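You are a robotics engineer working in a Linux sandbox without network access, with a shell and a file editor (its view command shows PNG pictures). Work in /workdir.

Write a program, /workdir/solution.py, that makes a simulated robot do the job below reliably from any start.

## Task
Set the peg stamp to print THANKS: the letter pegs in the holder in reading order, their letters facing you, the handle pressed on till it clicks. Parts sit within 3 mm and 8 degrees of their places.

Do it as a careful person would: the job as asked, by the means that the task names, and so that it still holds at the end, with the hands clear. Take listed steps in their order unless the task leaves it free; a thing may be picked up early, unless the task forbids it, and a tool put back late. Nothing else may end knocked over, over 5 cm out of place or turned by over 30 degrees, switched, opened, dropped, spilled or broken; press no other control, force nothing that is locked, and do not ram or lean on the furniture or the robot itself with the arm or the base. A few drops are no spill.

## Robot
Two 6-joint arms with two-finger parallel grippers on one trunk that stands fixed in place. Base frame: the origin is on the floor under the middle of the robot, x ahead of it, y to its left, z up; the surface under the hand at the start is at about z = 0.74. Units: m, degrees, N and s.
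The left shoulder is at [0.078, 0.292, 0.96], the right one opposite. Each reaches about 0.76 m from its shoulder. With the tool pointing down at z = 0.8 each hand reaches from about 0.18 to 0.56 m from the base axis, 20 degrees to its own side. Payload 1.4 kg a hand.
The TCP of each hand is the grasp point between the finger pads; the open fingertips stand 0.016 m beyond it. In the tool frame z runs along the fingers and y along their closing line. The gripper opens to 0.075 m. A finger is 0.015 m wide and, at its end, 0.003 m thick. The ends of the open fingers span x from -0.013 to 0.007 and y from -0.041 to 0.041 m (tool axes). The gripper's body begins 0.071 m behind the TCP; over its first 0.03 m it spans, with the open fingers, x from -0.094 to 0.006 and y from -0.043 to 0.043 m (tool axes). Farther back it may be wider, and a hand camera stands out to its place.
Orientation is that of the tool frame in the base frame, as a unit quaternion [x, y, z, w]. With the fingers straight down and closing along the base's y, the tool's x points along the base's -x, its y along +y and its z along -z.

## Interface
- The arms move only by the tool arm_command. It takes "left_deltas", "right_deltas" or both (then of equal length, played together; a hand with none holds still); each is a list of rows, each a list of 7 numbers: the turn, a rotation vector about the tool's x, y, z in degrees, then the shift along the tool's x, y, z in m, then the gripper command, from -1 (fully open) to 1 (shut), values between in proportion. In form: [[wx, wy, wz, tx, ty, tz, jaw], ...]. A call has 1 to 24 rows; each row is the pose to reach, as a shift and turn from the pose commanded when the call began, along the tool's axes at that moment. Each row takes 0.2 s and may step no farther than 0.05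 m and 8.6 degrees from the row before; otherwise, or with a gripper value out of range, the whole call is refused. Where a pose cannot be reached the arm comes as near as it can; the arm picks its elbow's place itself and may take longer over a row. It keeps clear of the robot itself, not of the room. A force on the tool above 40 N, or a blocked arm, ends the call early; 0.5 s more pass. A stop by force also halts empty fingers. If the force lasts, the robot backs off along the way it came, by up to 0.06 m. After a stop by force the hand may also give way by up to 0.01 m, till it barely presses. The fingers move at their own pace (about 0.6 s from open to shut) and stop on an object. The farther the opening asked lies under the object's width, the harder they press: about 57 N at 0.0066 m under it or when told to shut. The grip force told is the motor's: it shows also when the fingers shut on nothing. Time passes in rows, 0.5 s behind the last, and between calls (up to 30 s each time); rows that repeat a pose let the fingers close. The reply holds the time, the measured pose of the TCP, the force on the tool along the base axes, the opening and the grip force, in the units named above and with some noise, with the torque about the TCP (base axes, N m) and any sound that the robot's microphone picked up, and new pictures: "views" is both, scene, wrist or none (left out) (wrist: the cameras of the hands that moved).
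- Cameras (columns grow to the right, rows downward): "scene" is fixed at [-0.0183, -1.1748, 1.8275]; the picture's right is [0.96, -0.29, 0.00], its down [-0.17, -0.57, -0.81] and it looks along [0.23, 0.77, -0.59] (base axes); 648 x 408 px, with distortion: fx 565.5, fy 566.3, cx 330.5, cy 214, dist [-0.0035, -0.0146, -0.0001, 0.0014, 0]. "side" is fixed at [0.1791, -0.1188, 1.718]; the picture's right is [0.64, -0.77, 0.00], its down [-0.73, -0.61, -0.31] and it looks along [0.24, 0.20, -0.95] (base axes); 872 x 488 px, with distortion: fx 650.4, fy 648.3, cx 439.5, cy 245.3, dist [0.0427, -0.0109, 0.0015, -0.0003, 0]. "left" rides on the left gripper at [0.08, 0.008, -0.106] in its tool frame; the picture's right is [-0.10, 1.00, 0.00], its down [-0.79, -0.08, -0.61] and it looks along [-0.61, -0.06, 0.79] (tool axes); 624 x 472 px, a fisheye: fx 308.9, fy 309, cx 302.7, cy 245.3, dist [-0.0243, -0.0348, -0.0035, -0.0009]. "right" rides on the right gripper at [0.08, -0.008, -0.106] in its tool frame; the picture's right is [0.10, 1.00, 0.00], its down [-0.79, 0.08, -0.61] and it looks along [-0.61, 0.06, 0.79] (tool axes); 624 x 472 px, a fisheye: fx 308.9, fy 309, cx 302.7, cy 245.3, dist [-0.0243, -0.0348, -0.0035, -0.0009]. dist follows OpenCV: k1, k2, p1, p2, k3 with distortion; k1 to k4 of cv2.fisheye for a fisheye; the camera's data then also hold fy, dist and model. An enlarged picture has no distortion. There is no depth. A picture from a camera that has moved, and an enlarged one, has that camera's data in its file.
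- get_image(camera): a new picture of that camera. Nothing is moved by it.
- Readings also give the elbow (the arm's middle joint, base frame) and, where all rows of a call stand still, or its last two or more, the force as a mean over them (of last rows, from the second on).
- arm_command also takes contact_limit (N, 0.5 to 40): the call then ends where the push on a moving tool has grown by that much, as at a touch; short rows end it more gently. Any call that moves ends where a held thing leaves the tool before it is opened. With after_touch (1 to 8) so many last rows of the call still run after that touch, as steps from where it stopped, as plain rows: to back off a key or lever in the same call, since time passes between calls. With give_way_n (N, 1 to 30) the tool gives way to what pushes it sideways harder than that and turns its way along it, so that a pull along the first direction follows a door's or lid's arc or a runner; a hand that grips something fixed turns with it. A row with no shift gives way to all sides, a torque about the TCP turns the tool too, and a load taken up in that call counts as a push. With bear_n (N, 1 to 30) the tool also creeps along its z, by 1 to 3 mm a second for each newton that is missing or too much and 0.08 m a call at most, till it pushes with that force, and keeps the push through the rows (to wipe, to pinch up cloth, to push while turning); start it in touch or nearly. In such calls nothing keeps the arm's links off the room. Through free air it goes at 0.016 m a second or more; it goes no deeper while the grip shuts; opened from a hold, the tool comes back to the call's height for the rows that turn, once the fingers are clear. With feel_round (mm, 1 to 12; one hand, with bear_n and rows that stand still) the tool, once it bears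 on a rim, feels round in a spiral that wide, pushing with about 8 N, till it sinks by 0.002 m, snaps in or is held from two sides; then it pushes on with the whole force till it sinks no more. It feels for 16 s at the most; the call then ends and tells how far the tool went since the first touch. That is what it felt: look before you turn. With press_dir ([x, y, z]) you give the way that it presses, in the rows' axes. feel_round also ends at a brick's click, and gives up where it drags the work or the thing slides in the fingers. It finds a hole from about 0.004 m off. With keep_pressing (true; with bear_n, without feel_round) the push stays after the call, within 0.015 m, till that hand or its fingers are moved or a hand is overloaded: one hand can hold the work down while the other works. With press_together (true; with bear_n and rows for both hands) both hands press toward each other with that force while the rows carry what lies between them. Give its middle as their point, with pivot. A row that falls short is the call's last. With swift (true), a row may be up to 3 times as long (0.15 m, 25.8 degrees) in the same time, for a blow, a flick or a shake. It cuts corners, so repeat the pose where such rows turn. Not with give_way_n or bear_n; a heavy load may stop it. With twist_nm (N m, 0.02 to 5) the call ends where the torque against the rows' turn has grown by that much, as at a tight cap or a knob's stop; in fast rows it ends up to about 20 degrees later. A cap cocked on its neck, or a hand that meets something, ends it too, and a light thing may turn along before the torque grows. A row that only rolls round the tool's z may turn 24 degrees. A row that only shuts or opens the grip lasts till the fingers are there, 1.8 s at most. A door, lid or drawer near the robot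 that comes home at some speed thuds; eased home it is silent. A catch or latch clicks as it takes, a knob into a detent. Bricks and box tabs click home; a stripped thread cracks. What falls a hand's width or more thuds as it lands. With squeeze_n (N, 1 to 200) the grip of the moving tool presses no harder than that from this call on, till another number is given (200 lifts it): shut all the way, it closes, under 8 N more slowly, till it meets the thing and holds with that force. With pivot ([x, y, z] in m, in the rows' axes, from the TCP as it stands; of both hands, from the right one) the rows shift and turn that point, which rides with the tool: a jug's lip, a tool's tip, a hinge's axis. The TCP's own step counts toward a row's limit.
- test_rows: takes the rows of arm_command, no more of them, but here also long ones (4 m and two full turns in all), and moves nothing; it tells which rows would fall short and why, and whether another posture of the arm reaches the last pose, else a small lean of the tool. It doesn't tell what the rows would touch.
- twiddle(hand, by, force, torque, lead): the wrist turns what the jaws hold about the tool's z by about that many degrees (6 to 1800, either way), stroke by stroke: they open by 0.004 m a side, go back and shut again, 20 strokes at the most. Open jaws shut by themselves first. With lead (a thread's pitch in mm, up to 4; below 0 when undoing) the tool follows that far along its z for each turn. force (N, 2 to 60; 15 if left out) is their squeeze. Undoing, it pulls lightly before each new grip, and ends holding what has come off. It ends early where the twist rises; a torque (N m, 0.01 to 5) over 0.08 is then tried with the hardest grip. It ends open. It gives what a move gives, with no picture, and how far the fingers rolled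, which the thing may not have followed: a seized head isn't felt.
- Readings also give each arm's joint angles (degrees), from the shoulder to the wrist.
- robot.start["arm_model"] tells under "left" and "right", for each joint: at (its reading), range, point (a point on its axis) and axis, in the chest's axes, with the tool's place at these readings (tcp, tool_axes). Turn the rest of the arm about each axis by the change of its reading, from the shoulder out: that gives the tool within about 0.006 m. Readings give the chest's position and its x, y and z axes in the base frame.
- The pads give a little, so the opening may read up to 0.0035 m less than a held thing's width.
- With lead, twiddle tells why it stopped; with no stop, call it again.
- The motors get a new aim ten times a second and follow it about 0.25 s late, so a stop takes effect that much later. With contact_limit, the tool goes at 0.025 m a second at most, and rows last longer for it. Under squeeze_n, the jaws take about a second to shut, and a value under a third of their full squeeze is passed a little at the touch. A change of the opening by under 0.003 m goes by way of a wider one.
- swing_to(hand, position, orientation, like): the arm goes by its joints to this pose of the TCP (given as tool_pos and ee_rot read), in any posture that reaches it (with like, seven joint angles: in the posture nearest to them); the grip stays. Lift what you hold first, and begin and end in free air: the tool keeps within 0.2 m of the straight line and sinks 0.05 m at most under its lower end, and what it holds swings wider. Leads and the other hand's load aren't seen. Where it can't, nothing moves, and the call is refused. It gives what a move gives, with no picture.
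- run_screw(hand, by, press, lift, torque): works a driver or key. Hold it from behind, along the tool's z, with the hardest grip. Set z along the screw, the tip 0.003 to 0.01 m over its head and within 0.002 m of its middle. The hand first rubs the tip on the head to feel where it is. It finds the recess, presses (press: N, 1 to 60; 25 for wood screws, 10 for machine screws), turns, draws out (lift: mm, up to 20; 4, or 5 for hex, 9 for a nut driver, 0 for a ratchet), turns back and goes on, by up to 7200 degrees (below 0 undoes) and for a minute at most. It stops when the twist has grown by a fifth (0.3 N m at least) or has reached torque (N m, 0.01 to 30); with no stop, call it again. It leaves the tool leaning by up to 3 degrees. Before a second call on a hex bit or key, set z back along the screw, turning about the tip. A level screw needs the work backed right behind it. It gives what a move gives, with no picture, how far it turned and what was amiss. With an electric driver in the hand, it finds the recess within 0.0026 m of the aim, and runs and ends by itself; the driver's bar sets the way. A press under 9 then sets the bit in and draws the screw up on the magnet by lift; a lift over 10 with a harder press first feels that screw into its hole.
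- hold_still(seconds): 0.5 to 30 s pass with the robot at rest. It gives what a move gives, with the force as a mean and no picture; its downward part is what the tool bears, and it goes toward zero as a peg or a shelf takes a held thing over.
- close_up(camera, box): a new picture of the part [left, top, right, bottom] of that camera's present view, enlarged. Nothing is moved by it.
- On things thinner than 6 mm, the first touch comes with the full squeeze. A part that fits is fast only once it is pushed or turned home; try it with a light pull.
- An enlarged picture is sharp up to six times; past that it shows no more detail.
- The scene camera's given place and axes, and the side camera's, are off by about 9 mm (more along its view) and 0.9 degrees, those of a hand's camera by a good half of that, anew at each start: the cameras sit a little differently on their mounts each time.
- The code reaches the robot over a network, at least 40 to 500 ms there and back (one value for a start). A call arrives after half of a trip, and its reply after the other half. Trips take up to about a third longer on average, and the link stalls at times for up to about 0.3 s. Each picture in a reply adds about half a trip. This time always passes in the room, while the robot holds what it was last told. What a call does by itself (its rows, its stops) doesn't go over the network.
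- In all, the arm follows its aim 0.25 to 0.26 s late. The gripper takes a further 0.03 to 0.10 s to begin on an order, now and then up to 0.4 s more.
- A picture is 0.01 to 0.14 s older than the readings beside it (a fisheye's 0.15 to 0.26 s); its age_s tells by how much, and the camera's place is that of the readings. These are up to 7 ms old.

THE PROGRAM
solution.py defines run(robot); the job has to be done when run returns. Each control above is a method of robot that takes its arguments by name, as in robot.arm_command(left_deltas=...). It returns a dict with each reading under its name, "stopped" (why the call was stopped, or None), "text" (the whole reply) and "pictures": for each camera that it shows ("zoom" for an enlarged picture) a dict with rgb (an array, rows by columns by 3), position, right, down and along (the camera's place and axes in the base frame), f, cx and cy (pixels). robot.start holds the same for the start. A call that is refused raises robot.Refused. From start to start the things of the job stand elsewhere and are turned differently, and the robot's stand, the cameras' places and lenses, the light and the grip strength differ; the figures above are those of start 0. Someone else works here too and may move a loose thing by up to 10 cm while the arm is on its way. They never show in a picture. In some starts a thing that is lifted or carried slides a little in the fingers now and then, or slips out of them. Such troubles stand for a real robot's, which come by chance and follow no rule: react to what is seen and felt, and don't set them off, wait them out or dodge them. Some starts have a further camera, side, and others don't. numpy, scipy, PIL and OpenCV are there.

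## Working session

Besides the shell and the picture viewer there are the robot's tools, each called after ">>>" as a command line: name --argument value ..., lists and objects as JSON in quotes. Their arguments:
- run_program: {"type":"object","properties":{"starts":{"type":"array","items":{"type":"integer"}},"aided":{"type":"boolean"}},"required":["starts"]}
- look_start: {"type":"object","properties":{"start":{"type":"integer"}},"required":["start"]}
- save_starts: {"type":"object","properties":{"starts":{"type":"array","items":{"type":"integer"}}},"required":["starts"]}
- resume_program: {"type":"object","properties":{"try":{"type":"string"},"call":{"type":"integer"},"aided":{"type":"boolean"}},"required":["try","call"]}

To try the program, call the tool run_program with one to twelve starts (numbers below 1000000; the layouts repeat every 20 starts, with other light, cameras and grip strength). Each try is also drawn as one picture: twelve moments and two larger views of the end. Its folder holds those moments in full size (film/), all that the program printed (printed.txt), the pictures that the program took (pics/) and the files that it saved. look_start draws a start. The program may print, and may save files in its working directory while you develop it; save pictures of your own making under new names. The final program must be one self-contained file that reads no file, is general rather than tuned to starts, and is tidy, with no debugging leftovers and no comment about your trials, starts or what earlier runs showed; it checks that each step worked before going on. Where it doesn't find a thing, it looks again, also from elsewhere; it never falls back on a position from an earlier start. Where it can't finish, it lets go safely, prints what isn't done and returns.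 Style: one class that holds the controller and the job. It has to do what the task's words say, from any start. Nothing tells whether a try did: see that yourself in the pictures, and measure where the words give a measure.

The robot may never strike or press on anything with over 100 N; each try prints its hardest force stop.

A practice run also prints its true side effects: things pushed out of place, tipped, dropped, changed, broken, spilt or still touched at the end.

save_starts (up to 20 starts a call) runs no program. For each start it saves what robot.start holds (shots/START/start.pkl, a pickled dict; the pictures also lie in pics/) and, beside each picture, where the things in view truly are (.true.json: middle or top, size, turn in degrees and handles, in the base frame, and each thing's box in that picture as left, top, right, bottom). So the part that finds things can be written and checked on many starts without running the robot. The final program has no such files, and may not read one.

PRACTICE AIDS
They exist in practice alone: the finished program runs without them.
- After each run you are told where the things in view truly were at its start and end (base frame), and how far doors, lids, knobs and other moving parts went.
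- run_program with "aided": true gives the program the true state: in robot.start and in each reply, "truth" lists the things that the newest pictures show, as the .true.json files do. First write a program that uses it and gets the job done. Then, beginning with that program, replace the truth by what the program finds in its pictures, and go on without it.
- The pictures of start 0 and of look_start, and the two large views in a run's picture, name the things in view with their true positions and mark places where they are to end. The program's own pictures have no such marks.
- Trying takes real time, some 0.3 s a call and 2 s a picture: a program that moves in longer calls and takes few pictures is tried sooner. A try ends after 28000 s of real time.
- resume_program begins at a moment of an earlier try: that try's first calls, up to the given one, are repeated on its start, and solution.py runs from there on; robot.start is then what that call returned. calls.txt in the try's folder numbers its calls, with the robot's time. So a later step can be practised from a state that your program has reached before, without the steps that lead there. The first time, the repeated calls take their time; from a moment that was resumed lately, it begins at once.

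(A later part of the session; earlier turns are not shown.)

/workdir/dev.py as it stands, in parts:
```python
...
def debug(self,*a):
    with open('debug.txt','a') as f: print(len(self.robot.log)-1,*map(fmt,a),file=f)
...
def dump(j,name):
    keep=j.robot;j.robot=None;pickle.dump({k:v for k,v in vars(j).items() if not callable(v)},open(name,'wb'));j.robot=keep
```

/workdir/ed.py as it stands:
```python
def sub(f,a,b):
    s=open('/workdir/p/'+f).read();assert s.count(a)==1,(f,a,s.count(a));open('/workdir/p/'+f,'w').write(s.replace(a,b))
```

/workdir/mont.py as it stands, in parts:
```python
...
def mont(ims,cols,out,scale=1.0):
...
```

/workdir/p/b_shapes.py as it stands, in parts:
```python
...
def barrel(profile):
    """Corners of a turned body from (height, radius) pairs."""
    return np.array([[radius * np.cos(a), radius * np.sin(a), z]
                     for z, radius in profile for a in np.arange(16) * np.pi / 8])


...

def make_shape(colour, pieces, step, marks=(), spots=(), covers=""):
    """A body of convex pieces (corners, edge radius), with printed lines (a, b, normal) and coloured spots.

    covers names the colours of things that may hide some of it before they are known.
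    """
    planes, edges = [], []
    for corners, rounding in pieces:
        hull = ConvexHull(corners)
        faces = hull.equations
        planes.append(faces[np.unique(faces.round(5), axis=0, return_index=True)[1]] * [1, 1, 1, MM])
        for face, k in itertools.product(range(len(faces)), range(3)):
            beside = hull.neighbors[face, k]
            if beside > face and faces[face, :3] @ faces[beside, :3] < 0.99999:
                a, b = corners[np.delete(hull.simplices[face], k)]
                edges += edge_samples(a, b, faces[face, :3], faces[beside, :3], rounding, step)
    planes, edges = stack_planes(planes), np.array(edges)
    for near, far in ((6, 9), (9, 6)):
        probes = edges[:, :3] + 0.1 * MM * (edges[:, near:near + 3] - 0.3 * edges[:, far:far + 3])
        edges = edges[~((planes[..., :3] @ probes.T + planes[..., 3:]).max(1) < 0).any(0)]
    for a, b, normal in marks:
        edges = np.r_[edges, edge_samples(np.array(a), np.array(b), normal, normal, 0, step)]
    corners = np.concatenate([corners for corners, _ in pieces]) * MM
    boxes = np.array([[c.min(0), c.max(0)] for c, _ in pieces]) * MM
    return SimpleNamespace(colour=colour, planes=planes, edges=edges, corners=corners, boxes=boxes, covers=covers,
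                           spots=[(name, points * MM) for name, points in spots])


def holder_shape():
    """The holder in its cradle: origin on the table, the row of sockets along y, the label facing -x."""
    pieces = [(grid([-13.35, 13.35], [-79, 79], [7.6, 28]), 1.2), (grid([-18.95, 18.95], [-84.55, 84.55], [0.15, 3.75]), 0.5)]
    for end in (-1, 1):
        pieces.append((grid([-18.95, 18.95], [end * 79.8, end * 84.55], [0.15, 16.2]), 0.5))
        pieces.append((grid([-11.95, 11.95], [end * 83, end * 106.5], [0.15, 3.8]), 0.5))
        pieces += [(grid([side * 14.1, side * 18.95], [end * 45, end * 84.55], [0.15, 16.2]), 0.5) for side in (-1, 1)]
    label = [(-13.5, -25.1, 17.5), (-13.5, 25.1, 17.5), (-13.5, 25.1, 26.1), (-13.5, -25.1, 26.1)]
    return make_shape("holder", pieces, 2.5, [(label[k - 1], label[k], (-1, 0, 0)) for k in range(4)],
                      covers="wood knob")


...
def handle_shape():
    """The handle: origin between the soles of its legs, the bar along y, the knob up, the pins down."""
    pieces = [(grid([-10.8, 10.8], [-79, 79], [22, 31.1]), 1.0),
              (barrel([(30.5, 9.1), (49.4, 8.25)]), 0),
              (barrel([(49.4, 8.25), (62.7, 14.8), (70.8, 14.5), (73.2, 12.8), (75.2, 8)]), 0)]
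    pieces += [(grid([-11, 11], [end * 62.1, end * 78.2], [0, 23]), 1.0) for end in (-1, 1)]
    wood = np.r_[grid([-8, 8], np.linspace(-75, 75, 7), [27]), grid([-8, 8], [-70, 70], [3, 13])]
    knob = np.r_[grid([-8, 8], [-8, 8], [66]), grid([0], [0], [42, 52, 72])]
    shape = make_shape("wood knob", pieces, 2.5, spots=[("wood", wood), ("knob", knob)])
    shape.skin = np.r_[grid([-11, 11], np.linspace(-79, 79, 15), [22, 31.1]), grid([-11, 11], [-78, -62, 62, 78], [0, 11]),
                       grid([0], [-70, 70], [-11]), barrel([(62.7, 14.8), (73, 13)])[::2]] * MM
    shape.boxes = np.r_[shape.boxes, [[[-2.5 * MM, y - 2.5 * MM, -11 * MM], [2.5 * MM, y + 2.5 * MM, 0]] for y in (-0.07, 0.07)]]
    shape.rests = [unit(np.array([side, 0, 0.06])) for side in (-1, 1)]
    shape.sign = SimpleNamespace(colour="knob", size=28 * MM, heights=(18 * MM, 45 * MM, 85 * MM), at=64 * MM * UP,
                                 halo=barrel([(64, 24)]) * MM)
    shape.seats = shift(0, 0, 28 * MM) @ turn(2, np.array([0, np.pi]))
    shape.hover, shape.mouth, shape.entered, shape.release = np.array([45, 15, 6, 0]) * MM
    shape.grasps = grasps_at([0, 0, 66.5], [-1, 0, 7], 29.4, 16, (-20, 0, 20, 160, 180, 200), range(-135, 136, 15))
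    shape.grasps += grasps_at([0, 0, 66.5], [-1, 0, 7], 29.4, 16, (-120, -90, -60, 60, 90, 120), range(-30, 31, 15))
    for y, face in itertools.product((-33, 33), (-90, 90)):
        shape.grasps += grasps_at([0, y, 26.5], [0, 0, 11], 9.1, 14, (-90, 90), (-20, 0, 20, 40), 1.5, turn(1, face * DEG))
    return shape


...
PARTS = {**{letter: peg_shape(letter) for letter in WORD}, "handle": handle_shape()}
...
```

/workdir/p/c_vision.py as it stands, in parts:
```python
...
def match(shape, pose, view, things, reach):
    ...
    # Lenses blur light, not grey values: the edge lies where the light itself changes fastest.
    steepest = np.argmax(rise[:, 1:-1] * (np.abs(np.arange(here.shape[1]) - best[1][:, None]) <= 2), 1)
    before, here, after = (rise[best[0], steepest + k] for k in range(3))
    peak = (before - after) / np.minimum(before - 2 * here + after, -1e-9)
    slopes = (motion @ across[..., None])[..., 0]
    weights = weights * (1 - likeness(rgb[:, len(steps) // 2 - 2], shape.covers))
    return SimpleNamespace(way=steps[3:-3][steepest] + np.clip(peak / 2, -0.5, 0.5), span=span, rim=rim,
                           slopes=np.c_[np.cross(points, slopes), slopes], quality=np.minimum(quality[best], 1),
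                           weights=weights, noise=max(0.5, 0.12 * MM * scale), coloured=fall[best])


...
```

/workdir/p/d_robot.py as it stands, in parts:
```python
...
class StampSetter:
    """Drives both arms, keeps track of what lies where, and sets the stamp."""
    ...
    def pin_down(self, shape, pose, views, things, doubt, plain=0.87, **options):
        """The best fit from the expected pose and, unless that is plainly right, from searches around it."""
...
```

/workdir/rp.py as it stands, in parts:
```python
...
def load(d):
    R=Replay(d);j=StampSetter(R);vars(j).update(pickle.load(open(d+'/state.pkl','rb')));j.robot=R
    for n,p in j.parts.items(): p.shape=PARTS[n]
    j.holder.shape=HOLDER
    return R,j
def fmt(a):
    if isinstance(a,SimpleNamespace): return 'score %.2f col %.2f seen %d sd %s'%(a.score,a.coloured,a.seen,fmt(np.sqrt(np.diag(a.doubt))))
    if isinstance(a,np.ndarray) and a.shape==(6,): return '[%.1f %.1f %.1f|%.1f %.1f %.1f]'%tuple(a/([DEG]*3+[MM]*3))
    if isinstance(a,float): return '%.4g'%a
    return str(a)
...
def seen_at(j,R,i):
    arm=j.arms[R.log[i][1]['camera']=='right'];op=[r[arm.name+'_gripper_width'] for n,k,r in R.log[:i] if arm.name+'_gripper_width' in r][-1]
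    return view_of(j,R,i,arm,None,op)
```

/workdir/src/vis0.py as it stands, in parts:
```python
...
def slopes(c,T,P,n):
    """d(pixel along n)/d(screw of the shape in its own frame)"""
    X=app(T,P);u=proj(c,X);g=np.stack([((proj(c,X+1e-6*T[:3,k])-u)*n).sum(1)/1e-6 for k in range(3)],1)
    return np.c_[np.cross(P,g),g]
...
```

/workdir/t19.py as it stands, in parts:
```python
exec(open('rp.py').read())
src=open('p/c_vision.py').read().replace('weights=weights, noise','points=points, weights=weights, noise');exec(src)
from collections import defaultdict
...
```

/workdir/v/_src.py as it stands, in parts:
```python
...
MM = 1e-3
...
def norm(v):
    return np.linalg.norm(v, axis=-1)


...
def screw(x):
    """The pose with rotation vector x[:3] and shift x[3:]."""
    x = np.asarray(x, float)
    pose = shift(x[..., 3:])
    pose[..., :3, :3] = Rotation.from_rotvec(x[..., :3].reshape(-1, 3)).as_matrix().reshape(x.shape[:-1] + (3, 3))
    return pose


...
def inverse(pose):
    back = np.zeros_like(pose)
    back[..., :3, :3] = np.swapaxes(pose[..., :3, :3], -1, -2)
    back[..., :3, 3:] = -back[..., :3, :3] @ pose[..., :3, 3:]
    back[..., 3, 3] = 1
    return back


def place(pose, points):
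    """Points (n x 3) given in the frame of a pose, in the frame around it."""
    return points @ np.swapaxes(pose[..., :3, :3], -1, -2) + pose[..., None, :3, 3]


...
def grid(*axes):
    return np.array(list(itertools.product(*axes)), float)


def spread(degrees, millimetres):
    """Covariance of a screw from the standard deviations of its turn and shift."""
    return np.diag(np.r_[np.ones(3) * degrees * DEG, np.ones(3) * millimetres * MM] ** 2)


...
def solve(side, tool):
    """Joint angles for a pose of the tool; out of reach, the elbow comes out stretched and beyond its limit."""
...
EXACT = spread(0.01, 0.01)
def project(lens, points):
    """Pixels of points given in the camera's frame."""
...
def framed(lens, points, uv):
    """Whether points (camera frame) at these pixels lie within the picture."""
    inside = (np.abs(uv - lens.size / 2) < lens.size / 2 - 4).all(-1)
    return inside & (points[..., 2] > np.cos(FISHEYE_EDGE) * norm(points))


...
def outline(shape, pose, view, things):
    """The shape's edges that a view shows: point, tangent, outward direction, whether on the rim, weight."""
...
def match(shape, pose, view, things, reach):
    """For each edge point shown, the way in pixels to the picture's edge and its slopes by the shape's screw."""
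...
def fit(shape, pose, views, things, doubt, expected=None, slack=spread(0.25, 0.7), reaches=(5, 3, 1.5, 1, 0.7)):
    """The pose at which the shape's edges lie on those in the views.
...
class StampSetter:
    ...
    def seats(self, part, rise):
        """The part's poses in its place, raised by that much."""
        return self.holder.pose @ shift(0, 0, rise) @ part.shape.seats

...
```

View /workdir/v/m.png

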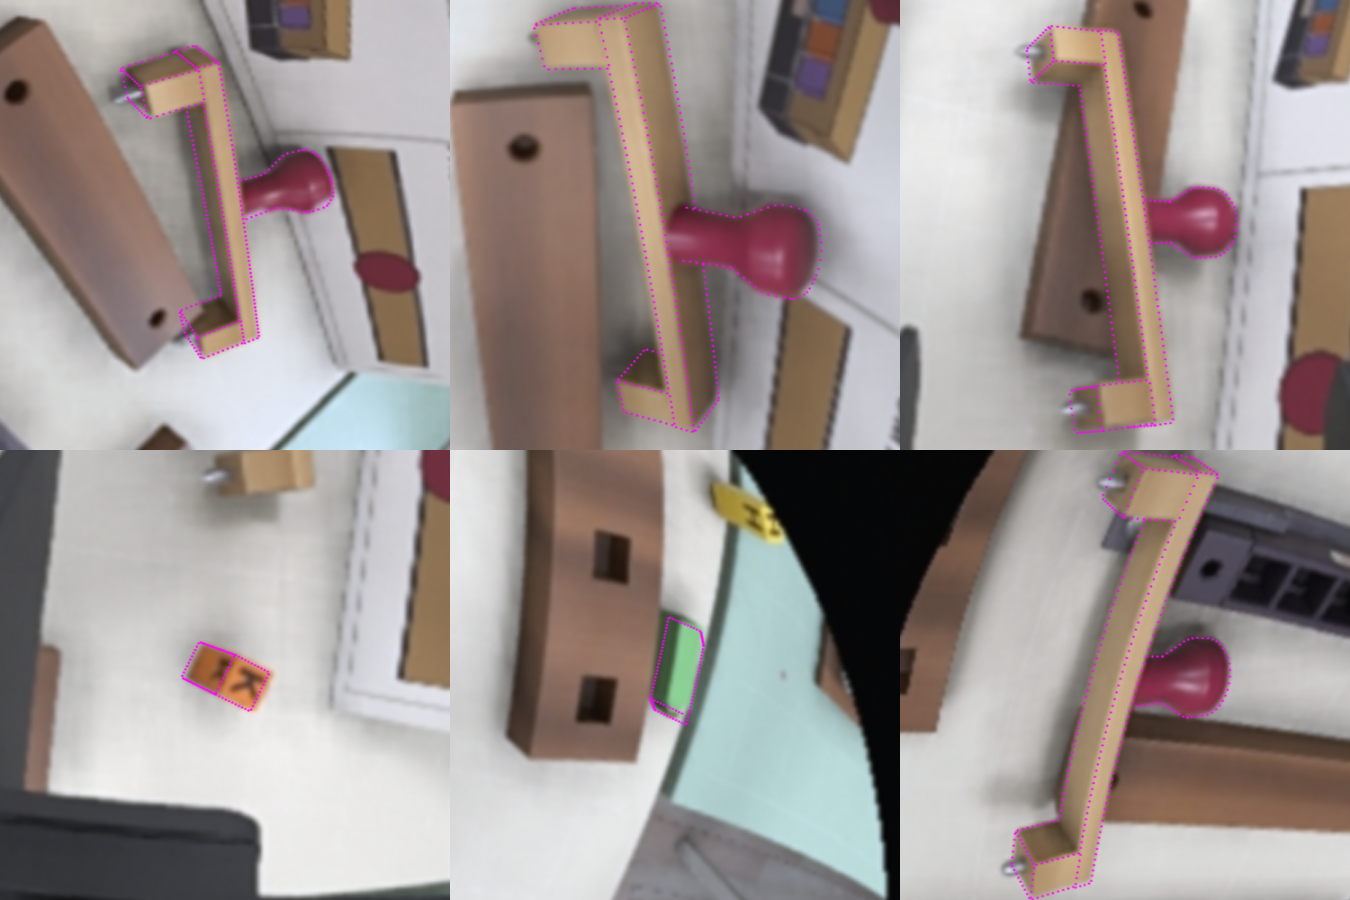

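```bash
cd /workdir && grep -n -A40 "seat S" runs/014_start17/debug.txt | head -40; grep -A30 "seat S" runs/014_start5/debug.txt | head -30;  grep -A50 "seat S" runs/014_start11/debug.txt | grep -v settle| head -40
```

```text
157:317 seat S True score 0.78 col 0.91 seen 55 sd [1.3 0.5 0.5|0.2 0.5 0.8] [-0.6 0.3 0.2|0.5 0.4 -0.8]
158-324 plan handle left [0.0 75.0 0.0|-6.5 0.0 63.7]
159-328 pregrasp score 0.53 col 0.74 seen 230 sd [0.2 0.3 0.4|0.2 0.3 0.1] [0.0 -0.0 0.6|2.9 0.3 -0.2]
160-328 TROUBLE handle is not as it was
161-338 plan handle left [0.0 75.0 0.0|-6.5 0.0 63.7]
162-342 pregrasp score 0.52 col 0.76 seen 230 sd [0.2 0.3 0.4|0.2 0.3 0.1] [-0.0 -0.1 0.5|3.0 0.6 0.6]
163-342 TROUBLE handle is not as it was
164-349 plan handle left [0.0 75.0 0.0|-6.5 0.0 63.7]
165-353 pregrasp score 0.52 col 0.76 seen 230 sd [0.2 0.3 0.4|0.2 0.3 0.1] [0.1 0.1 0.4|3.0 0.2 -0.0]
166-353 TROUBLE handle is not as it was
167-360 plan handle left [0.0 75.0 0.0|-6.5 0.0 63.7]
168-364 pregrasp score 0.55 col 0.76 seen 230 sd [0.2 0.3 0.4|0.2 0.3 0.1] [-0.1 0.0 0.6|2.6 0.1 -0.1]
169-364 TROUBLE handle is not as it was
170-368 plan handle left [0.0 75.0 0.0|-6.5 0.0 63.7]
171-371 pregrasp score 0.54 col 0.77 seen 230 sd [0.2 0.3 0.4|0.2 0.3 0.1] [-0.1 -0.2 0.7|3.0 0.4 0.1]
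172-371 TROUBLE handle is not as it was
173-378 plan handle left [0.0 75.0 0.0|-6.5 0.0 63.7]
174-382 pregrasp score 0.55 col 0.76 seen 230 sd [0.2 0.3 0.4|0.2 0.3 0.1] [0.1 -0.0 0.5|2.6 0.0 0.1]
175-382 TROUBLE handle is not as it was
290 seat S True score 0.93 col 0.89 seen 37 sd [0.9 1.2 0.6|0.4 0.5 0.8] [0.3 0.4 -0.0|0.4 -0.3 -1.8]
306 TROUBLE handle could not be measured
308 TROUBLE the arm was stopped on its way
309 TROUBLE the arm was stopped on its way
310 TROUBLE the arm was stopped on its way
311 TROUBLE the arm was stopped on its way
312 TROUBLE the arm was stopped on its way
266 seat S True score 0.92 col 0.83 seen 35 sd [0.9 1.2 0.6|0.4 0.6 0.7] [0.3 -0.1 -0.4|-0.2 -0.3 -1.3]
283 plan handle right [69.3 69.3 69.3|-11.0 -33.0 26.5]
287 pregrasp score 0.56 col 0.66 seen 216 sd [0.1 0.4 0.4|0.3 0.1 0.1] [-0.6 0.2 0.8|-0.1 1.5 -0.5]
287 TROUBLE handle is not as it was
305 plan handle right [69.3 69.3 69.3|-11.0 -33.0 26.5]
309 pregrasp score 0.60 col 0.64 seen 216 sd [0.1 0.4 0.4|0.3 0.1 0.1] [0.0 -1.3 -0.7|1.8 1.4 0.2]
309 TROUBLE handle is not as it was
327 plan handle right [69.3 69.3 69.3|-11.0 -33.0 26.5]
331 pregrasp score 0.61 col 0.63 seen 209 sd [0.1 0.6 0.4|0.5 0.1 0.1] [-0.6 -0.0 0.6|0.3 0.9 -0.2]
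333 pregrasp score 0.62 col 0.67 seen 203 sd [0.1 0.4 0.3|0.3 0.1 0.1] [0.2 0.2 0.1|0.0 -1.4 0.2]
336 grip 0.0089
338 load score 0.74 col 0.69 seen 161 sd [0.1 0.4 0.5|0.4 0.1 0.1] [-0.5 -1.8 -1.4|0.8 0.3 1.1]
338 deliver handle 138 7.009 [ 0.37 -0.11  0.75]
342 load score 0.66 col 0.74 seen 165 sd [0.1 0.4 0.4|0.4 0.1 0.1] [0.1 1.4 0.1|0.0 0.1 -0.6]
344 put down [-0.1 0.0 -0.0|0.5 -0.1 0.1] [-1.2 -0.2  1.2]
356 plan handle right [0.0 120.0 0.0|-6.6 0.0 69.1]
361 pregrasp score 0.78 col 0.66 seen 235 sd [0.1 0.3 0.3|0.2 0.1 0.1] [-0.4 -1.1 0.2|0.4 -0.4 0.2]
363 pregrasp score 0.74 col 0.63 seen 235 sd [0.1 0.3 0.3|0.2 0.1 0.1] [0.2 -0.0 0.3|0.4 -0.1 -0.4]
366 grip 0.0282
368 load score 0.65 col 0.76 seen 218 sd [0.1 0.3 0.3|0.2 0.1 0.1] [0.4 0.3 0.1|-0.0 1.0 -0.6]
368 deliver handle 0 0.5016 [ 0.48 -0.08  0.77]
373 load score 0.70 col 0.58 seen 217 sd [0.1 0.3 0.3|0.2 0.2 0.1] [0.1 -1.5 0.0|0.3 -0.1 -0.1]
374 holder score 0.96 col 0.87 seen 193 sd [0.1 0.3 0.1|0.1 0.1 0.1] [0.4 -0.4 0.1|0.3 0.7 -2.0]
377 load score 0.64 col 0.52 seen 203 sd [0.1 0.4 0.3|0.2 0.2 0.1] [0.0 0.4 -0.1|-0.1 0.1 -0.1]
378 holder score 0.97 col 0.85 seen 194 sd [0.1 0.3 0.1|0.2 0.1 0.1] [-0.0 -0.1 0.1|-0.3 0.1 -0.2]
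381 down [0.2 -0.3 -0.0|1.4 0.3 0.3] [-0.4  0.4  0.4]
382 press [0.2 -0.5 -0.0|2.0 0.3 -1.2] [-1.7  0.5  2.5] True
387 holder score 0.76 col 0.84 seen 117 sd [0.1 0.2 0.2|0.2 0.1 0.2] [-0.1 0.6 0.0|-0.2 0.2 -0.2]
388 seat handle True score 0.93 col 0.82 seen 151 sd [0.1 0.7 0.3|0.3 0.1 0.1] [0.1 0.8 0.2|1.0 0.0 -1.0]
```

```bash
cd /workdir && cat > t24.py <<'E'
exec(open('rp.py').read())
def showm(v,shape,pose,occ,k=1):
    im=np.clip(v.image[...,::-1]*215,0,255).astype(np.uint8).copy()
    if k!=1: im=cv2.resize(im,None,fx=k,fy=k,interpolation=cv2.INTER_CUBIC)
    P=outline(shape,pose,v,occ)[0];m=match(shape,pose,v,occ,0.7*MM)
    for u,w,q,r in zip(project(v,place(inverse(v.pose)@pose,P)),m.way,m.quality,m.rim):
        c=(255,200,0) if not r else (0,0,255) if q<=.15 else (0,200,0) if abs(w)<2*m.noise else (255,0,255)
        cv2.circle(im,tuple((((u+.5)*k-.5)*16).astype(int)),20,c,-1,cv2.LINE_AA,4)
    return im
if __name__=='__main__':
  ims=[]
  for s,calls in ((17,[328]),(11,[287,377]),(5,[298])):
    R,j=load(f'runs/014_start{s}');p=j.parts['handle']
    for c in calls:
        while R.log[c][0]!='close_up': c+=1
        v=seen_at(j,R,c)
        start=p.pose if c!=377 else j.seats(p,15*MM)[0]
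        f=j.pin_down(p.shape,start,[v],[],spread(4,4),slack=EXACT);print(s,c,fmt(f),v.size,v.f)
        ims.append(showm(v,p.shape,f.pose,[]))
  mont(ims,2,'v/m.png',1)
E
python t24.py; cat mont.py
```

```text
17 328 score 0.56 col 0.73 seen 229 sd [0.2 0.3 0.4|0.2 0.3 0.1] [624 624] 281.1
11 287 score 0.63 col 0.60 seen 216 sd [0.1 0.4 0.5|0.5 0.2 0.1] [624 624] 396.7
11 377 score 0.62 col 0.49 seen 217 sd [0.1 0.4 0.3|0.2 0.2 0.1] [624 624] 298.6
5 298 score 0.64 col 0.68 seen 210 sd [0.1 0.3 0.2|0.4 0.3 0.2] [624 624] 439.9
import sys,cv2,numpy as np
def mont(ims,cols,out,scale=1.0):
    ims=[cv2.imread(i) if isinstance(i,str) else i for i in ims]
    ims=[cv2.resize(i,None,fx=scale,fy=scale,interpolation=cv2.INTER_AREA if scale<1 else cv2.INTER_CUBIC) for i in ims]
    h=max(i.shape[0] for i in ims);w=max(i.shape[1] for i in ims)
    rows=(len(ims)+cols-1)//cols
    o=np.zeros((rows*h,cols*w,3),np.uint8)
    for k,i in enumerate(ims):
        o[k//cols*h:k//cols*h+i.shape[0],k%cols*w:k%cols*w+i.shape[1]]=i
    cv2.imwrite(out,o)
if __name__=='__main__':
    mont(sys.argv[4:],int(sys.argv[2]),sys.argv[1],float(sys.argv[3]))
```

View /workdir/v/m.png

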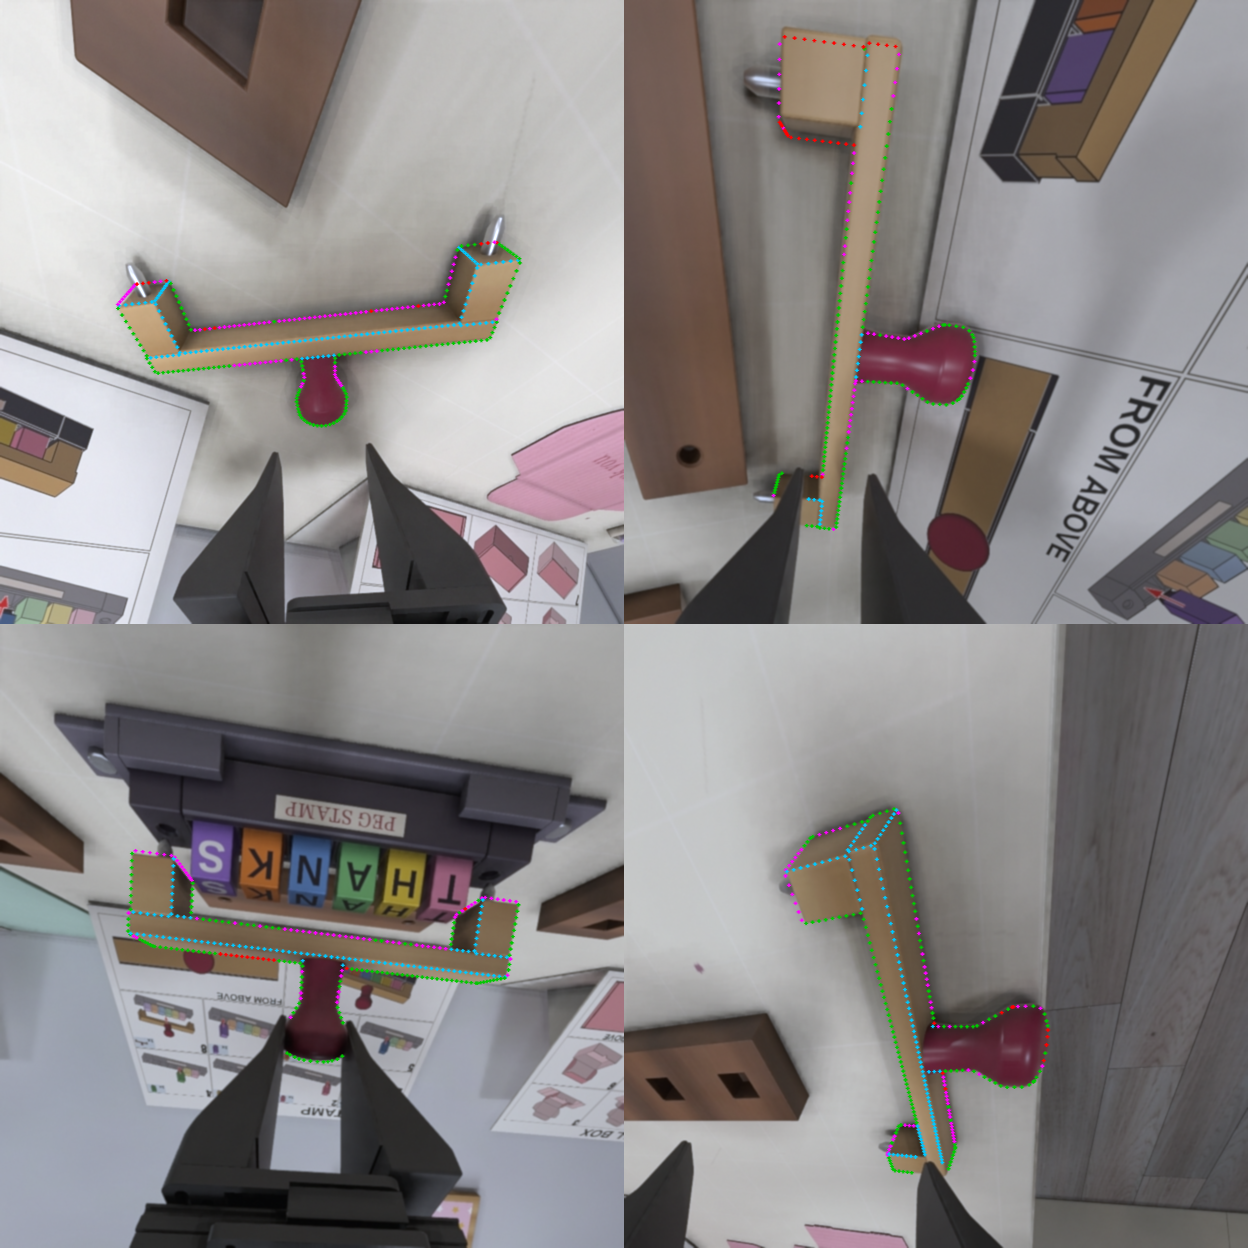

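```bash
cd /workdir && cat > t25.py <<'E'
exec(open('rp.py').read())
# collect handle zoom views with poses
V=[]
for d in ['013_start0','014_start5','014_start6','014_start11','014_start17','014_start16','014_start12','014_start8']:
    R,j=load('runs/'+d);p=j.parts['handle']
    txt=open(f'runs/{d}/debug.txt').read().split('\n')
    last=[int(l.split()[0]) for l in txt if ' seat S True' in l]
    if not last: continue
    n=0
    for c in range(last[0]+1,len(R.log)):
        if R.log[c][0]!='close_up' or n>7: continue
        v=seen_at(j,R,c)
        for start in (p.pose,j.seats(p,15*MM)[0],j.seats(p,45*MM)[0],j.seats(p,0)[0]):
            loc=place(inverse(v.pose)@start,p.shape.corners)
            if framed(v,loc,project(v,loc)).mean()<.8: continue
            f=j.pin_down(p.shape,start,[v],[],spread(3,3),0.7,slack=EXACT)
            if f.score>.5 and f.coloured>.45:
                v.arm=None;v.image=v.image.astype(np.float16);V.append((d,c,v,f.pose));n+=1;print(d,c,'%.2f'%f.score,end='; ');break
pickle.dump(V,open('v/handle_views.pkl','wb'))
E
time python t25.py
```

```text
013_start0 305 0.85; 013_start0 309 0.87; 013_start0 312 0.81; 013_start0 314 0.79; 013_start0 321 0.90; 013_start0 322 0.75; 013_start0 324 0.82; 013_start0 325 0.76; 014_start5 293 0.64; 014_start5 298 0.64; 014_start5 301 0.59; 014_start5 306 0.72; 014_start6 259 0.63; 014_start6 264 0.66; 014_start6 267 0.87; 014_start6 271 0.65; 014_start6 273 0.61; 014_start6 310 0.71; 014_start6 311 0.84; 014_start6 314 0.68; 014_start11 269 0.55; 014_start11 272 0.56; 014_start11 277 0.74; 014_start11 283 0.85; 014_start11 287 0.55; 014_start11 291 0.57; 014_start11 294 0.60; 014_start11 299 0.71; 014_start17 321 0.68; 014_start17 324 0.80; 014_start17 328 0.53; 014_start17 332 0.63; 014_start17 335 0.79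; 014_start17 338 0.55; 014_start17 342 0.52; 014_start17 346 0.67; 014_start16 282 0.72; 014_start16 287 0.72; 014_start16 290 0.74; 014_start16 295 0.72; 014_start16 298 0.73; 014_start16 303 0.75; 014_start16 306 0.73; 014_start16 311 0.73; 014_start8 312 0.67; 014_start8 316 0.76; 014_start8 318 0.73; 
real	0m52.029s
user	0m49.241s
sys	0m0.527s
```

```bash
cd /workdir && cat > t26.py <<'E'
exec(open('rp.py').read())
V=pickle.load(open('v/handle_views.pkl','rb'))
for _,_,v,_ in V: v.image=v.image.astype(np.float32)
names='bw bl bz0 bz1 lw ly0 ly1 r0 z1 r1 z2 r2 z3 r3 z4 r4 z5 r5 rb rl'.split()
x=np.array([10.8,79,22,31.1,11,62.1,78.2,9.1,49.4,8.25,62.7,14.8,70.8,14.5,73.2,12.8,75.2,8,1,1.])
def build(x):
    d=SimpleNamespace(**dict(zip(names,x)))
    pieces = [(grid([-d.bw,d.bw], [-d.bl,d.bl], [d.bz0,d.bz1]), d.rb),(barrel([(d.bz1-.6,d.r0), (d.z1,d.r1)]), 0),
              (barrel([(d.z1,d.r1),(d.z2,d.r2),(d.z3,d.r3),(d.z4,d.r4),(d.z5,d.r5)]), 0)]
    pieces += [(grid([-d.lw,d.lw], [end*d.ly0, end*d.ly1], [0, d.bz0+1]), d.rl) for end in (-1, 1)]
    return make_shape("wood knob", pieces, 2.5)
poses=[p for *_,p in V]
free=[k for k,n in enumerate(names) if n not in('z3','z4','r5')]
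for it in range(5):
    S=build(x);A=[];B=[];W=[];sc=[]
    alts=[build(x+0.05*np.eye(len(x))[k]) for k in free]
    H=np.eye(len(free))/2.0**2;g=np.zeros(len(free))
    for i,(d,c,v,_) in enumerate(V):
        f=fit(S,poses[i],[v],[],spread(3,3),slack=EXACT,reaches=(3,1.5,1.5,1) );poses[i]=f.pose;sc.append(fit(S,f.pose,[v],[],spread(3,3),slack=EXACT,reaches=(1,.7)).score)
        m=match(S,f.pose,v,[],1.55*MM);P,T,O,rim,w=outline(S,f.pose,v,[])
        J=np.zeros((len(P),len(free)))
        for k,Sa in enumerate(alts):
            Pa,Ta,*_=outline(Sa,f.pose,v,[])
            dist=norm(P[:,None]-Pa)+ (1-np.abs(T@Ta.T))*.01;nn=dist.argmin(1);ok=dist.min(1)<.2*MM
            J[:,k]=((Pa[nn]-P)*m.slopes[:,3:]).sum(1)/.05*ok
        s=max(m.noise,.7)*1.5;t=m.quality*m.weights/(1+(m.way/s)**2)/s**2*np.where(rim,1,.3)
        F=np.c_[m.slopes,J];I=F.T@(F*t[:,None]);b=F.T@(t*m.way);I[:6,:6]+=np.linalg.inv(spread(3,3))
        K=I[6:,:6]@np.linalg.inv(I[:6,:6]);H+=I[6:,6:]-K@I[:6,6:];g+=b[6:]-K@b[:6]
    k=[names[f] for f in free].index('bl');H[k,k]+=1e6
    x[free]+=np.linalg.solve(H,g)*1.2
    print(it,'score %.3f min %.2f'%(np.mean(sc),min(sc)),' '.join('%s=%.2f'%p for p in zip(names,x)),flush=True)
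print(np.round(sc,2))
pickle.dump((x,poses),open('v/handle_dims.pkl','wb'))
E
time python t26.py
```

```text
0 score 0.703 min 0.52 bw=10.77 bl=79.00 bz0=21.26 bz1=30.56 lw=11.04 ly0=62.22 ly1=78.24 r0=9.45 z1=49.85 r1=8.58 z2=61.79 r2=14.98 z3=70.80 r3=14.49 z4=73.20 r4=12.22 z5=74.64 r5=8.00 rb=1.02 rl=0.99
1 score 0.782 min 0.54 bw=10.74 bl=79.00 bz0=21.03 bz1=30.45 lw=11.00 ly0=62.25 ly1=78.23 r0=9.51 z1=50.17 r1=8.65 z2=61.39 r2=15.05 z3=70.80 r3=14.50 z4=73.20 r4=12.00 z5=74.49 r5=8.00 rb=1.02 rl=0.87
2 score 0.788 min 0.53 bw=10.75 bl=79.00 bz0=20.95 bz1=30.44 lw=10.98 ly0=62.25 ly1=78.22 r0=9.52 z1=50.27 r1=8.69 z2=61.30 r2=15.07 z3=70.80 r3=14.48 z4=73.20 r4=11.95 z5=74.42 r5=8.00 rb=1.08 rl=0.82
3 score 0.787 min 0.51 bw=10.76 bl=79.00 bz0=20.92 bz1=30.43 lw=10.97 ly0=62.25 ly1=78.21 r0=9.52 z1=50.33 r1=8.70 z2=61.25 r2=15.07 z3=70.80 r3=14.48 z4=73.20 r4=11.89 z5=74.41 r5=8.00 rb=1.12 rl=0.80
4 score 0.789 min 0.52 bw=10.76 bl=79.00 bz0=20.91 bz1=30.42 lw=10.96 ly0=62.25 ly1=78.20 r0=9.53 z1=50.35 r1=8.71 z2=61.24 r2=15.07 z3=70.80 r3=14.48 z4=73.20 r4=11.89 z5=74.40 r5=8.00 rb=1.12 rl=0.78
[0.95 0.92 0.9  0.92 0.95 0.94 0.88 0.91 0.75 0.71 0.66 0.76 0.79 0.7  0.89 0.73 0.69 0.86 0.89 0.84 0.55 0.64 0.7  0.85 0.52 0.56 0.56 0.72 0.85 0.82 0.65 0.8  0.81 0.73 0.63 0.82 0.81 0.9  0.93
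 0.79 0.8  0.91 0.9  0.75 0.79 0.79 0.86]
real	1m37.373s
user	1m33.240s
sys	0m1.229s
```

```bash
cd /workdir && cat > t27.py <<'E'
__name__='x'
exec(open('t24.py').read())
src=open('t26.py').read();exec(src[src.index('V=pickle'):src.index('poses=[')])
x,poses=pickle.load(open('v/handle_dims.pkl','rb'));S=build(x)
mont([showm(V[i][2],S,poses[i],[]) for i in (20,24,25,30,10,34)],3,'v/m.png',.85)
E
python t27.py
```

```text
(no output)
```

View /workdir/v/m.png

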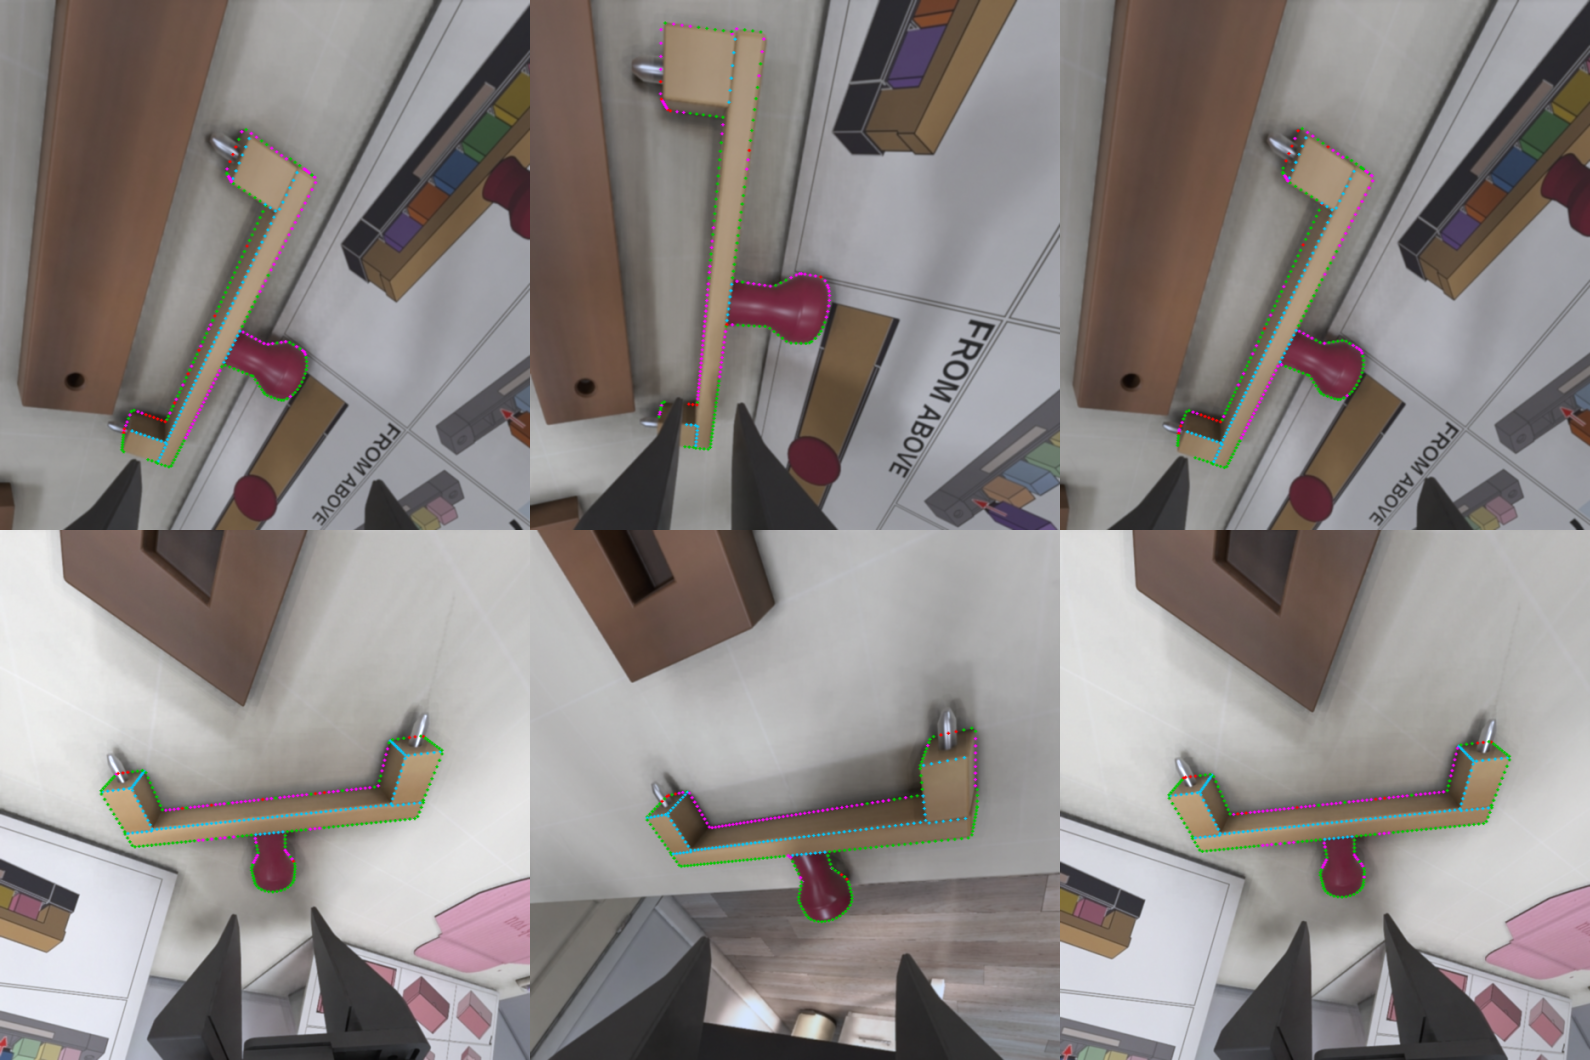

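```bash
cd /workdir && python - <<'E'
from ed import sub
sub('b_shapes.py','''    pieces = [(grid([-10.8, 10.8], [-79, 79], [22, 31.1]), 1.0),
              (barrel([(30.5, 9.1), (49.4, 8.25)]), 0),
              (barrel([(49.4, 8.25), (62.7, 14.8), (70.8, 14.5), (73.2, 12.8), (75.2, 8)]), 0)]
    pieces += [(grid([-11, 11], [end * 62.1, end * 78.2], [0, 23]), 1.0) for end in (-1, 1)]''',
'''    pieces = [(grid([-10.8, 10.8], [-79, 79], [21, 30.5]), 1.1),
              (barrel([(30, 9.5), (50.3, 8.7)]), 0),
              (barrel([(50.3, 8.7), (61.3, 15), (70.8, 14.5), (73.2, 12), (74.5, 8)]), 0)]
    pieces += [(grid([-11, 11], [end * 62.2, end * 78.2], [0, 22]), 0.8) for end in (-1, 1)]''')
sub('b_shapes.py','''shape = make_shape("wood knob", pieces, 2.5, spots=[("wood", wood), ("knob", knob)])''','''shape = make_shape("wood knob", pieces, 2.5, spots=[("wood", wood), ("knob", knob)], blur=0.35)''')
sub('b_shapes.py','''covers=""):''','''covers="", blur=0.12):''')
sub('b_shapes.py','''    covers names the colours of things that may hide some of it before they are known.
''','''    covers names the colours of things that may hide some of it before they are known; blur is how far
    shadows may shift its edges.
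''')
sub('b_shapes.py','''spots=[(name, points * MM) for name, points in spots])''','''spots=[(name, points * MM) for name, points in spots], blur=blur * MM)''')
sub('c_vision.py','0.12 * MM * scale','shape.blur * scale')
E
cat > t28.py <<'E'
exec(open('rp.py').read())
V=pickle.load(open('v/handle_views.pkl','rb'));x,poses=pickle.load(open('v/handle_dims.pkl','rb'))
S=PARTS['handle'];rng=np.random.default_rng(0);out=[]
j=StampSetter.__new__(StampSetter);j.random=rng
for (d,c,v,_),p in zip(V,poses):
    v.image=v.image.astype(np.float32)
    f=fit(S,p,[v],[],spread(3,3),slack=EXACT)
    g=j.pin_down(S,p@screw(rng.multivariate_normal(np.zeros(6),spread(2.5,2.5))),[v],[],spread(3,3),.8,slack=EXACT)
    b=fit(S,p@screw(rng.multivariate_normal(np.zeros(6),spread(10,10))),[v],[],spread(3,3),slack=EXACT)
    out.append([f.score,g.score,norm(place(g.pose,S.skin)-place(f.pose,S.skin)).max()/MM,b.score,norm(place(b.pose,S.skin)-place(f.pose,S.skin)).max()/MM])
print(np.array(out).T)
E
python t28.py
```

```text
[[ 0.96  0.91  0.9   0.92  0.95  0.96  0.92  0.95  0.81  0.81  0.72  0.75  0.84  0.78  0.88  0.86  0.85  0.93  0.91  0.89  0.68  0.81  0.73  0.85  0.72  0.7   0.61  0.71  0.91  0.82  0.72  0.89
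   0.81  0.79  0.71  0.88  0.87  0.91  0.95  0.86  0.86  0.94  0.92  0.81  0.91  0.95  0.93]
 [ 0.96  0.92  0.9   0.92  0.95  0.96  0.92  0.95  0.81  0.81  0.72  0.75  0.84  0.79  0.88  0.87  0.86  0.93  0.91  0.9   0.72  0.79  0.73  0.81  0.74  0.74  0.66  0.71  0.92  0.83  0.72  0.89
   0.83  0.79  0.7   0.88  0.85  0.92  0.95  0.86  0.85  0.93  0.92  0.81  0.9   0.95  0.93]
 [ 0.01  0.07  0.03  0.07  0.32  0.09  0.28  0.04  0.16  0.29  0.17  0.04  0.21  0.24  0.64  0.5   0.13  0.07  0.14  0.42  0.48  0.54  0.27  1.28  0.25  0.23  2.34  0.26  0.18  0.25  0.1   0.33
   0.73  0.09  0.14  0.06  0.18  0.35  0.2   0.12  0.05  0.25  0.07  0.25  0.06  0.11  0.13]
 [ 0.12  0.15  0.18  0.12  0.09  0.12  0.23  0.1   0.07  0.08  0.39  0.06  0.11  0.09  0.04  0.15  0.09  0.15  0.24  0.16  0.2   0.13  0.16  0.17  0.09  0.15  0.12  0.07  0.11  0.12  0.14  0.08
   0.18  0.08  0.06  0.07  0.47  0.06  0.12  0.05  0.06  0.06  0.18  0.12  0.08  0.07  0.12]
 [28.91 28.93 16.89 43.15 27.43 42.07 27.82 33.68 46.05 17.82 21.82 61.34 34.65 48.35 66.69 33.02 32.79 44.06 40.39 37.64 10.46 35.93 38.95 36.93 36.91 58.34 33.87 36.87 19.77 26.73 22.64 32.59
  27.32 42.33 33.73 39.97 10.64 31.19 24.5  39.44 47.51 29.89 19.95 41.05 22.87 36.18 70.52]]
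```

```bash
cd /workdir && cat > t29.py <<'E'
import pickle,glob,sys,numpy as np
for d in sorted(sum([glob.glob(f'runs/{a}*') for a in sys.argv[1:]],[])):
    try: L=pickle.load(open(d+'/log.pkl','rb'))
    except Exception: continue
    known=[];out=[]
    for i,(n,k,r) in enumerate(L):
        if not r.get('pictures'): continue
        tools=[np.array([x[2][h+'_tool_pos'] for x in L[max(0,i-14):i+1] if h+'_tool_pos' in x[2]]) for h in('left','right')]
        for t in r.get('truth') or []:
            if 'size' not in t or not any(w in t['name'] for w in('peg','rack','handle')): continue
            c=np.array(t['centre'])
            if all(nm!=t['name'] or np.linalg.norm(c-p)>.004 for nm,p in known):
                known.append((t['name'],c))
                dist=min(np.linalg.norm(T-c,axis=1).min() for T in tools if len(T))
                if i>0 and dist>(.035 if 'handle' not in t['name'] else .06): out.append((i,t['name'],c.round(3).tolist(),round(float(dist),3)))
    print(d,out)
E
python t29.py 014 012 011 010 2>&1 | cut -c1-400; python -c "
import pickle
L=pickle.load(open('/workdir/runs/014_start5/log.pkl','rb'));print(L[0][2]['truth'][0])"; grep -B6 -A12 'N is not as' runs/014_start5/debug.txt | grep -v settle
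```

```text
runs/010_start0 []
runs/010_start10 [(5, 'handle rest', [0.525, 0.065, 0.749], 0.268), (5, 'letter rack', [0.425, -0.12, 0.75], 0.287)]
runs/010_start13 []
runs/010_start14 []
runs/010_start18 []
runs/010_start19 []
runs/010_start2 []
runs/010_start3 []
runs/010_start4 []
runs/010_start7 []
runs/011_start0 [(118, 'letter peg', [0.424, 0.065, 0.767], 0.035), (172, 'letter peg', [0.424, 0.046, 0.767], 0.045), (224, 'letter peg', [0.425, 0.026, 0.767], 0.045)]
runs/012_start0 []
runs/014_start11 [(97, 'letter peg', [0.475, -0.035, 0.767], 0.038), (129, 'letter peg', [0.476, -0.055, 0.767], 0.04), (180, 'letter peg', [0.476, -0.075, 0.767], 0.036), (209, 'letter peg', [0.476, -0.096, 0.767], 0.041), (236, 'letter peg', [0.476, -0.115, 0.767], 0.041), (265, 'letter peg', [0.475, -0.134, 0.767], 0.037)]
runs/014_start12 [(125, 'letter peg', [0.425, 0.115, 0.767], 0.042), (152, 'letter peg', [0.426, 0.096, 0.767], 0.041), (181, 'letter peg', [0.425, 0.076, 0.767], 0.042)]
runs/014_start16 [(91, 'letter peg', [0.375, 0.065, 0.767], 0.048), (126, 'letter peg', [0.375, 0.044, 0.767], 0.039), (165, 'letter peg', [0.375, 0.025, 0.767], 0.044), (220, 'letter peg', [0.376, 0.004, 0.767], 0.044), (250, 'letter peg', [0.375, -0.016, 0.767], 0.037), (278, 'letter peg', [0.374, -0.035, 0.767], 0.043)]
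runs/014_start17 [(94, 'letter peg', [0.425, 0.065, 0.767], 0.041), (150, 'letter peg', [0.424, 0.046, 0.767], 0.036), (183, 'letter peg', [0.424, 0.025, 0.767], 0.041), (212, 'letter peg', [0.425, 0.005, 0.767], 0.036), (265, 'letter peg', [0.426, -0.014, 0.767], 0.04), (316, 'letter peg', [0.426, -0.034, 0.767], 0.04)]
runs/014_start18 []
runs/014_start5 [(95, 'letter peg', [0.475, 0.114, 0.767], 0.041), (113, 'letter peg', [0.478, 0.093, 0.824], 0.038), (117, 'letter peg', [0.474, 0.094, 0.785], 0.038), (128, 'letter peg', [0.475, 0.095, 0.767], 0.053), (155, 'letter peg', [0.394, 0.036, 0.788], 0.036), (163, 'letter peg', [0.394, 0.037, 0.761], 0.037), (189, 'letter peg', [0.476, 0.076, 0.767], 0.039), (229, 'letter peg', [0.475,
runs/014_start6 [(98, 'letter peg', [0.375, 0.115, 0.767], 0.039), (130, 'letter peg', [0.375, 0.095, 0.767], 0.038), (160, 'letter peg', [0.375, 0.075, 0.767], 0.039), (190, 'letter peg', [0.375, 0.054, 0.767], 0.043), (227, 'letter peg', [0.375, 0.034, 0.767], 0.043), (254, 'letter peg', [0.374, 0.015, 0.767], 0.039)]
runs/014_start8 [(103, 'letter peg', [0.375, 0.014, 0.767], 0.036), (133, 'letter peg', [0.376, -0.006, 0.767], 0.044), (150, 'letter peg', [0.25, -0.086, 0.787], 0.039), (158, 'letter peg', [0.249, -0.085, 0.761], 0.039), (192, 'letter peg', [0.375, -0.025, 0.767], 0.045), (222, 'letter peg', [0.375, -0.044, 0.767], 0.045), (251, 'letter peg', [0.375, -0.065, 0.767], 0.044), (308, 'letter peg', [
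runs/014_start9 [(92, 'letter peg', [0.376, 0.065, 0.767], 0.04)]
{'name': 'letter peg', 'centre': [0.407, 0.013, 0.761], 'size': [0.016, 0.016, 0.042], 'yaw': -67.0, 'tilt': 0, 'foot_top_z': [0.74, 0.782]}
184 down [-0.1 -0.1 -0.1|0.6 -1.3 9.7] [ 5.7 -3.   0.4]
189 holder score 0.91 col 0.87 seen 218 sd [0.1 0.2 0.0|0.0 0.0 0.2] [0.1 -0.1 -0.1|-0.3 -0.6 0.8]
190 seat A True score 0.92 col 0.88 seen 36 sd [1.1 1.4 0.5|0.4 0.5 0.8] [-0.5 1.2 -0.0|0.8 0.3 -2.0]
194 letters N 0.9582 [ 1.1   0.49  0.2  -0.45  0.    0.   -0.91 -0.9 ]
194 plan N left [116.4 -116.4 20.5|0.0 3.4 23.8]
198 pregrasp score 0.60 col 0.44 seen 91 sd [0.6 0.4 0.6|0.1 0.2 1.0] [-0.1 -1.0 -0.6|-2.3 1.5 -0.2]
198 TROUBLE N is not as it was
202 letters N 0.9684 [ 1.02 -0.49  0.31  0.48  0.   -0.91 -0.83  0.  ]
202 plan N left [116.4 -116.4 20.5|0.0 3.4 23.8]
205 pregrasp score 0.65 col 0.44 seen 91 sd [0.6 0.4 0.6|0.1 0.2 1.0] [-0.0 -1.1 0.1|1.0 -1.6 -0.0]
207 pregrasp score 0.63 col 0.44 seen 91 sd [0.7 0.5 0.6|0.2 0.2 0.8] [0.2 0.1 0.0|-0.2 -0.0 0.6]
209 grip 0.0151
211 load score 0.90 col 0.34 seen 28 sd [0.4 3.2 1.3|0.8 0.3 1.2] [-0.2 0.1 0.1|-0.3 0.1 0.2]
211 deliver N 0 0.7479 [0.46 0.05 0.78]
215 load score 0.90 col 0.79 seen 28 sd [0.3 2.7 1.0|0.7 0.2 1.1] [0.0 -0.1 0.2|-0.0 0.1 -0.1]
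216 holder score 0.97 col 0.86 seen 114 sd [0.2 0.4 0.1|0.1 0.1 0.3] [0.1 0.4 0.1|0.1 -0.0 0.2]
```

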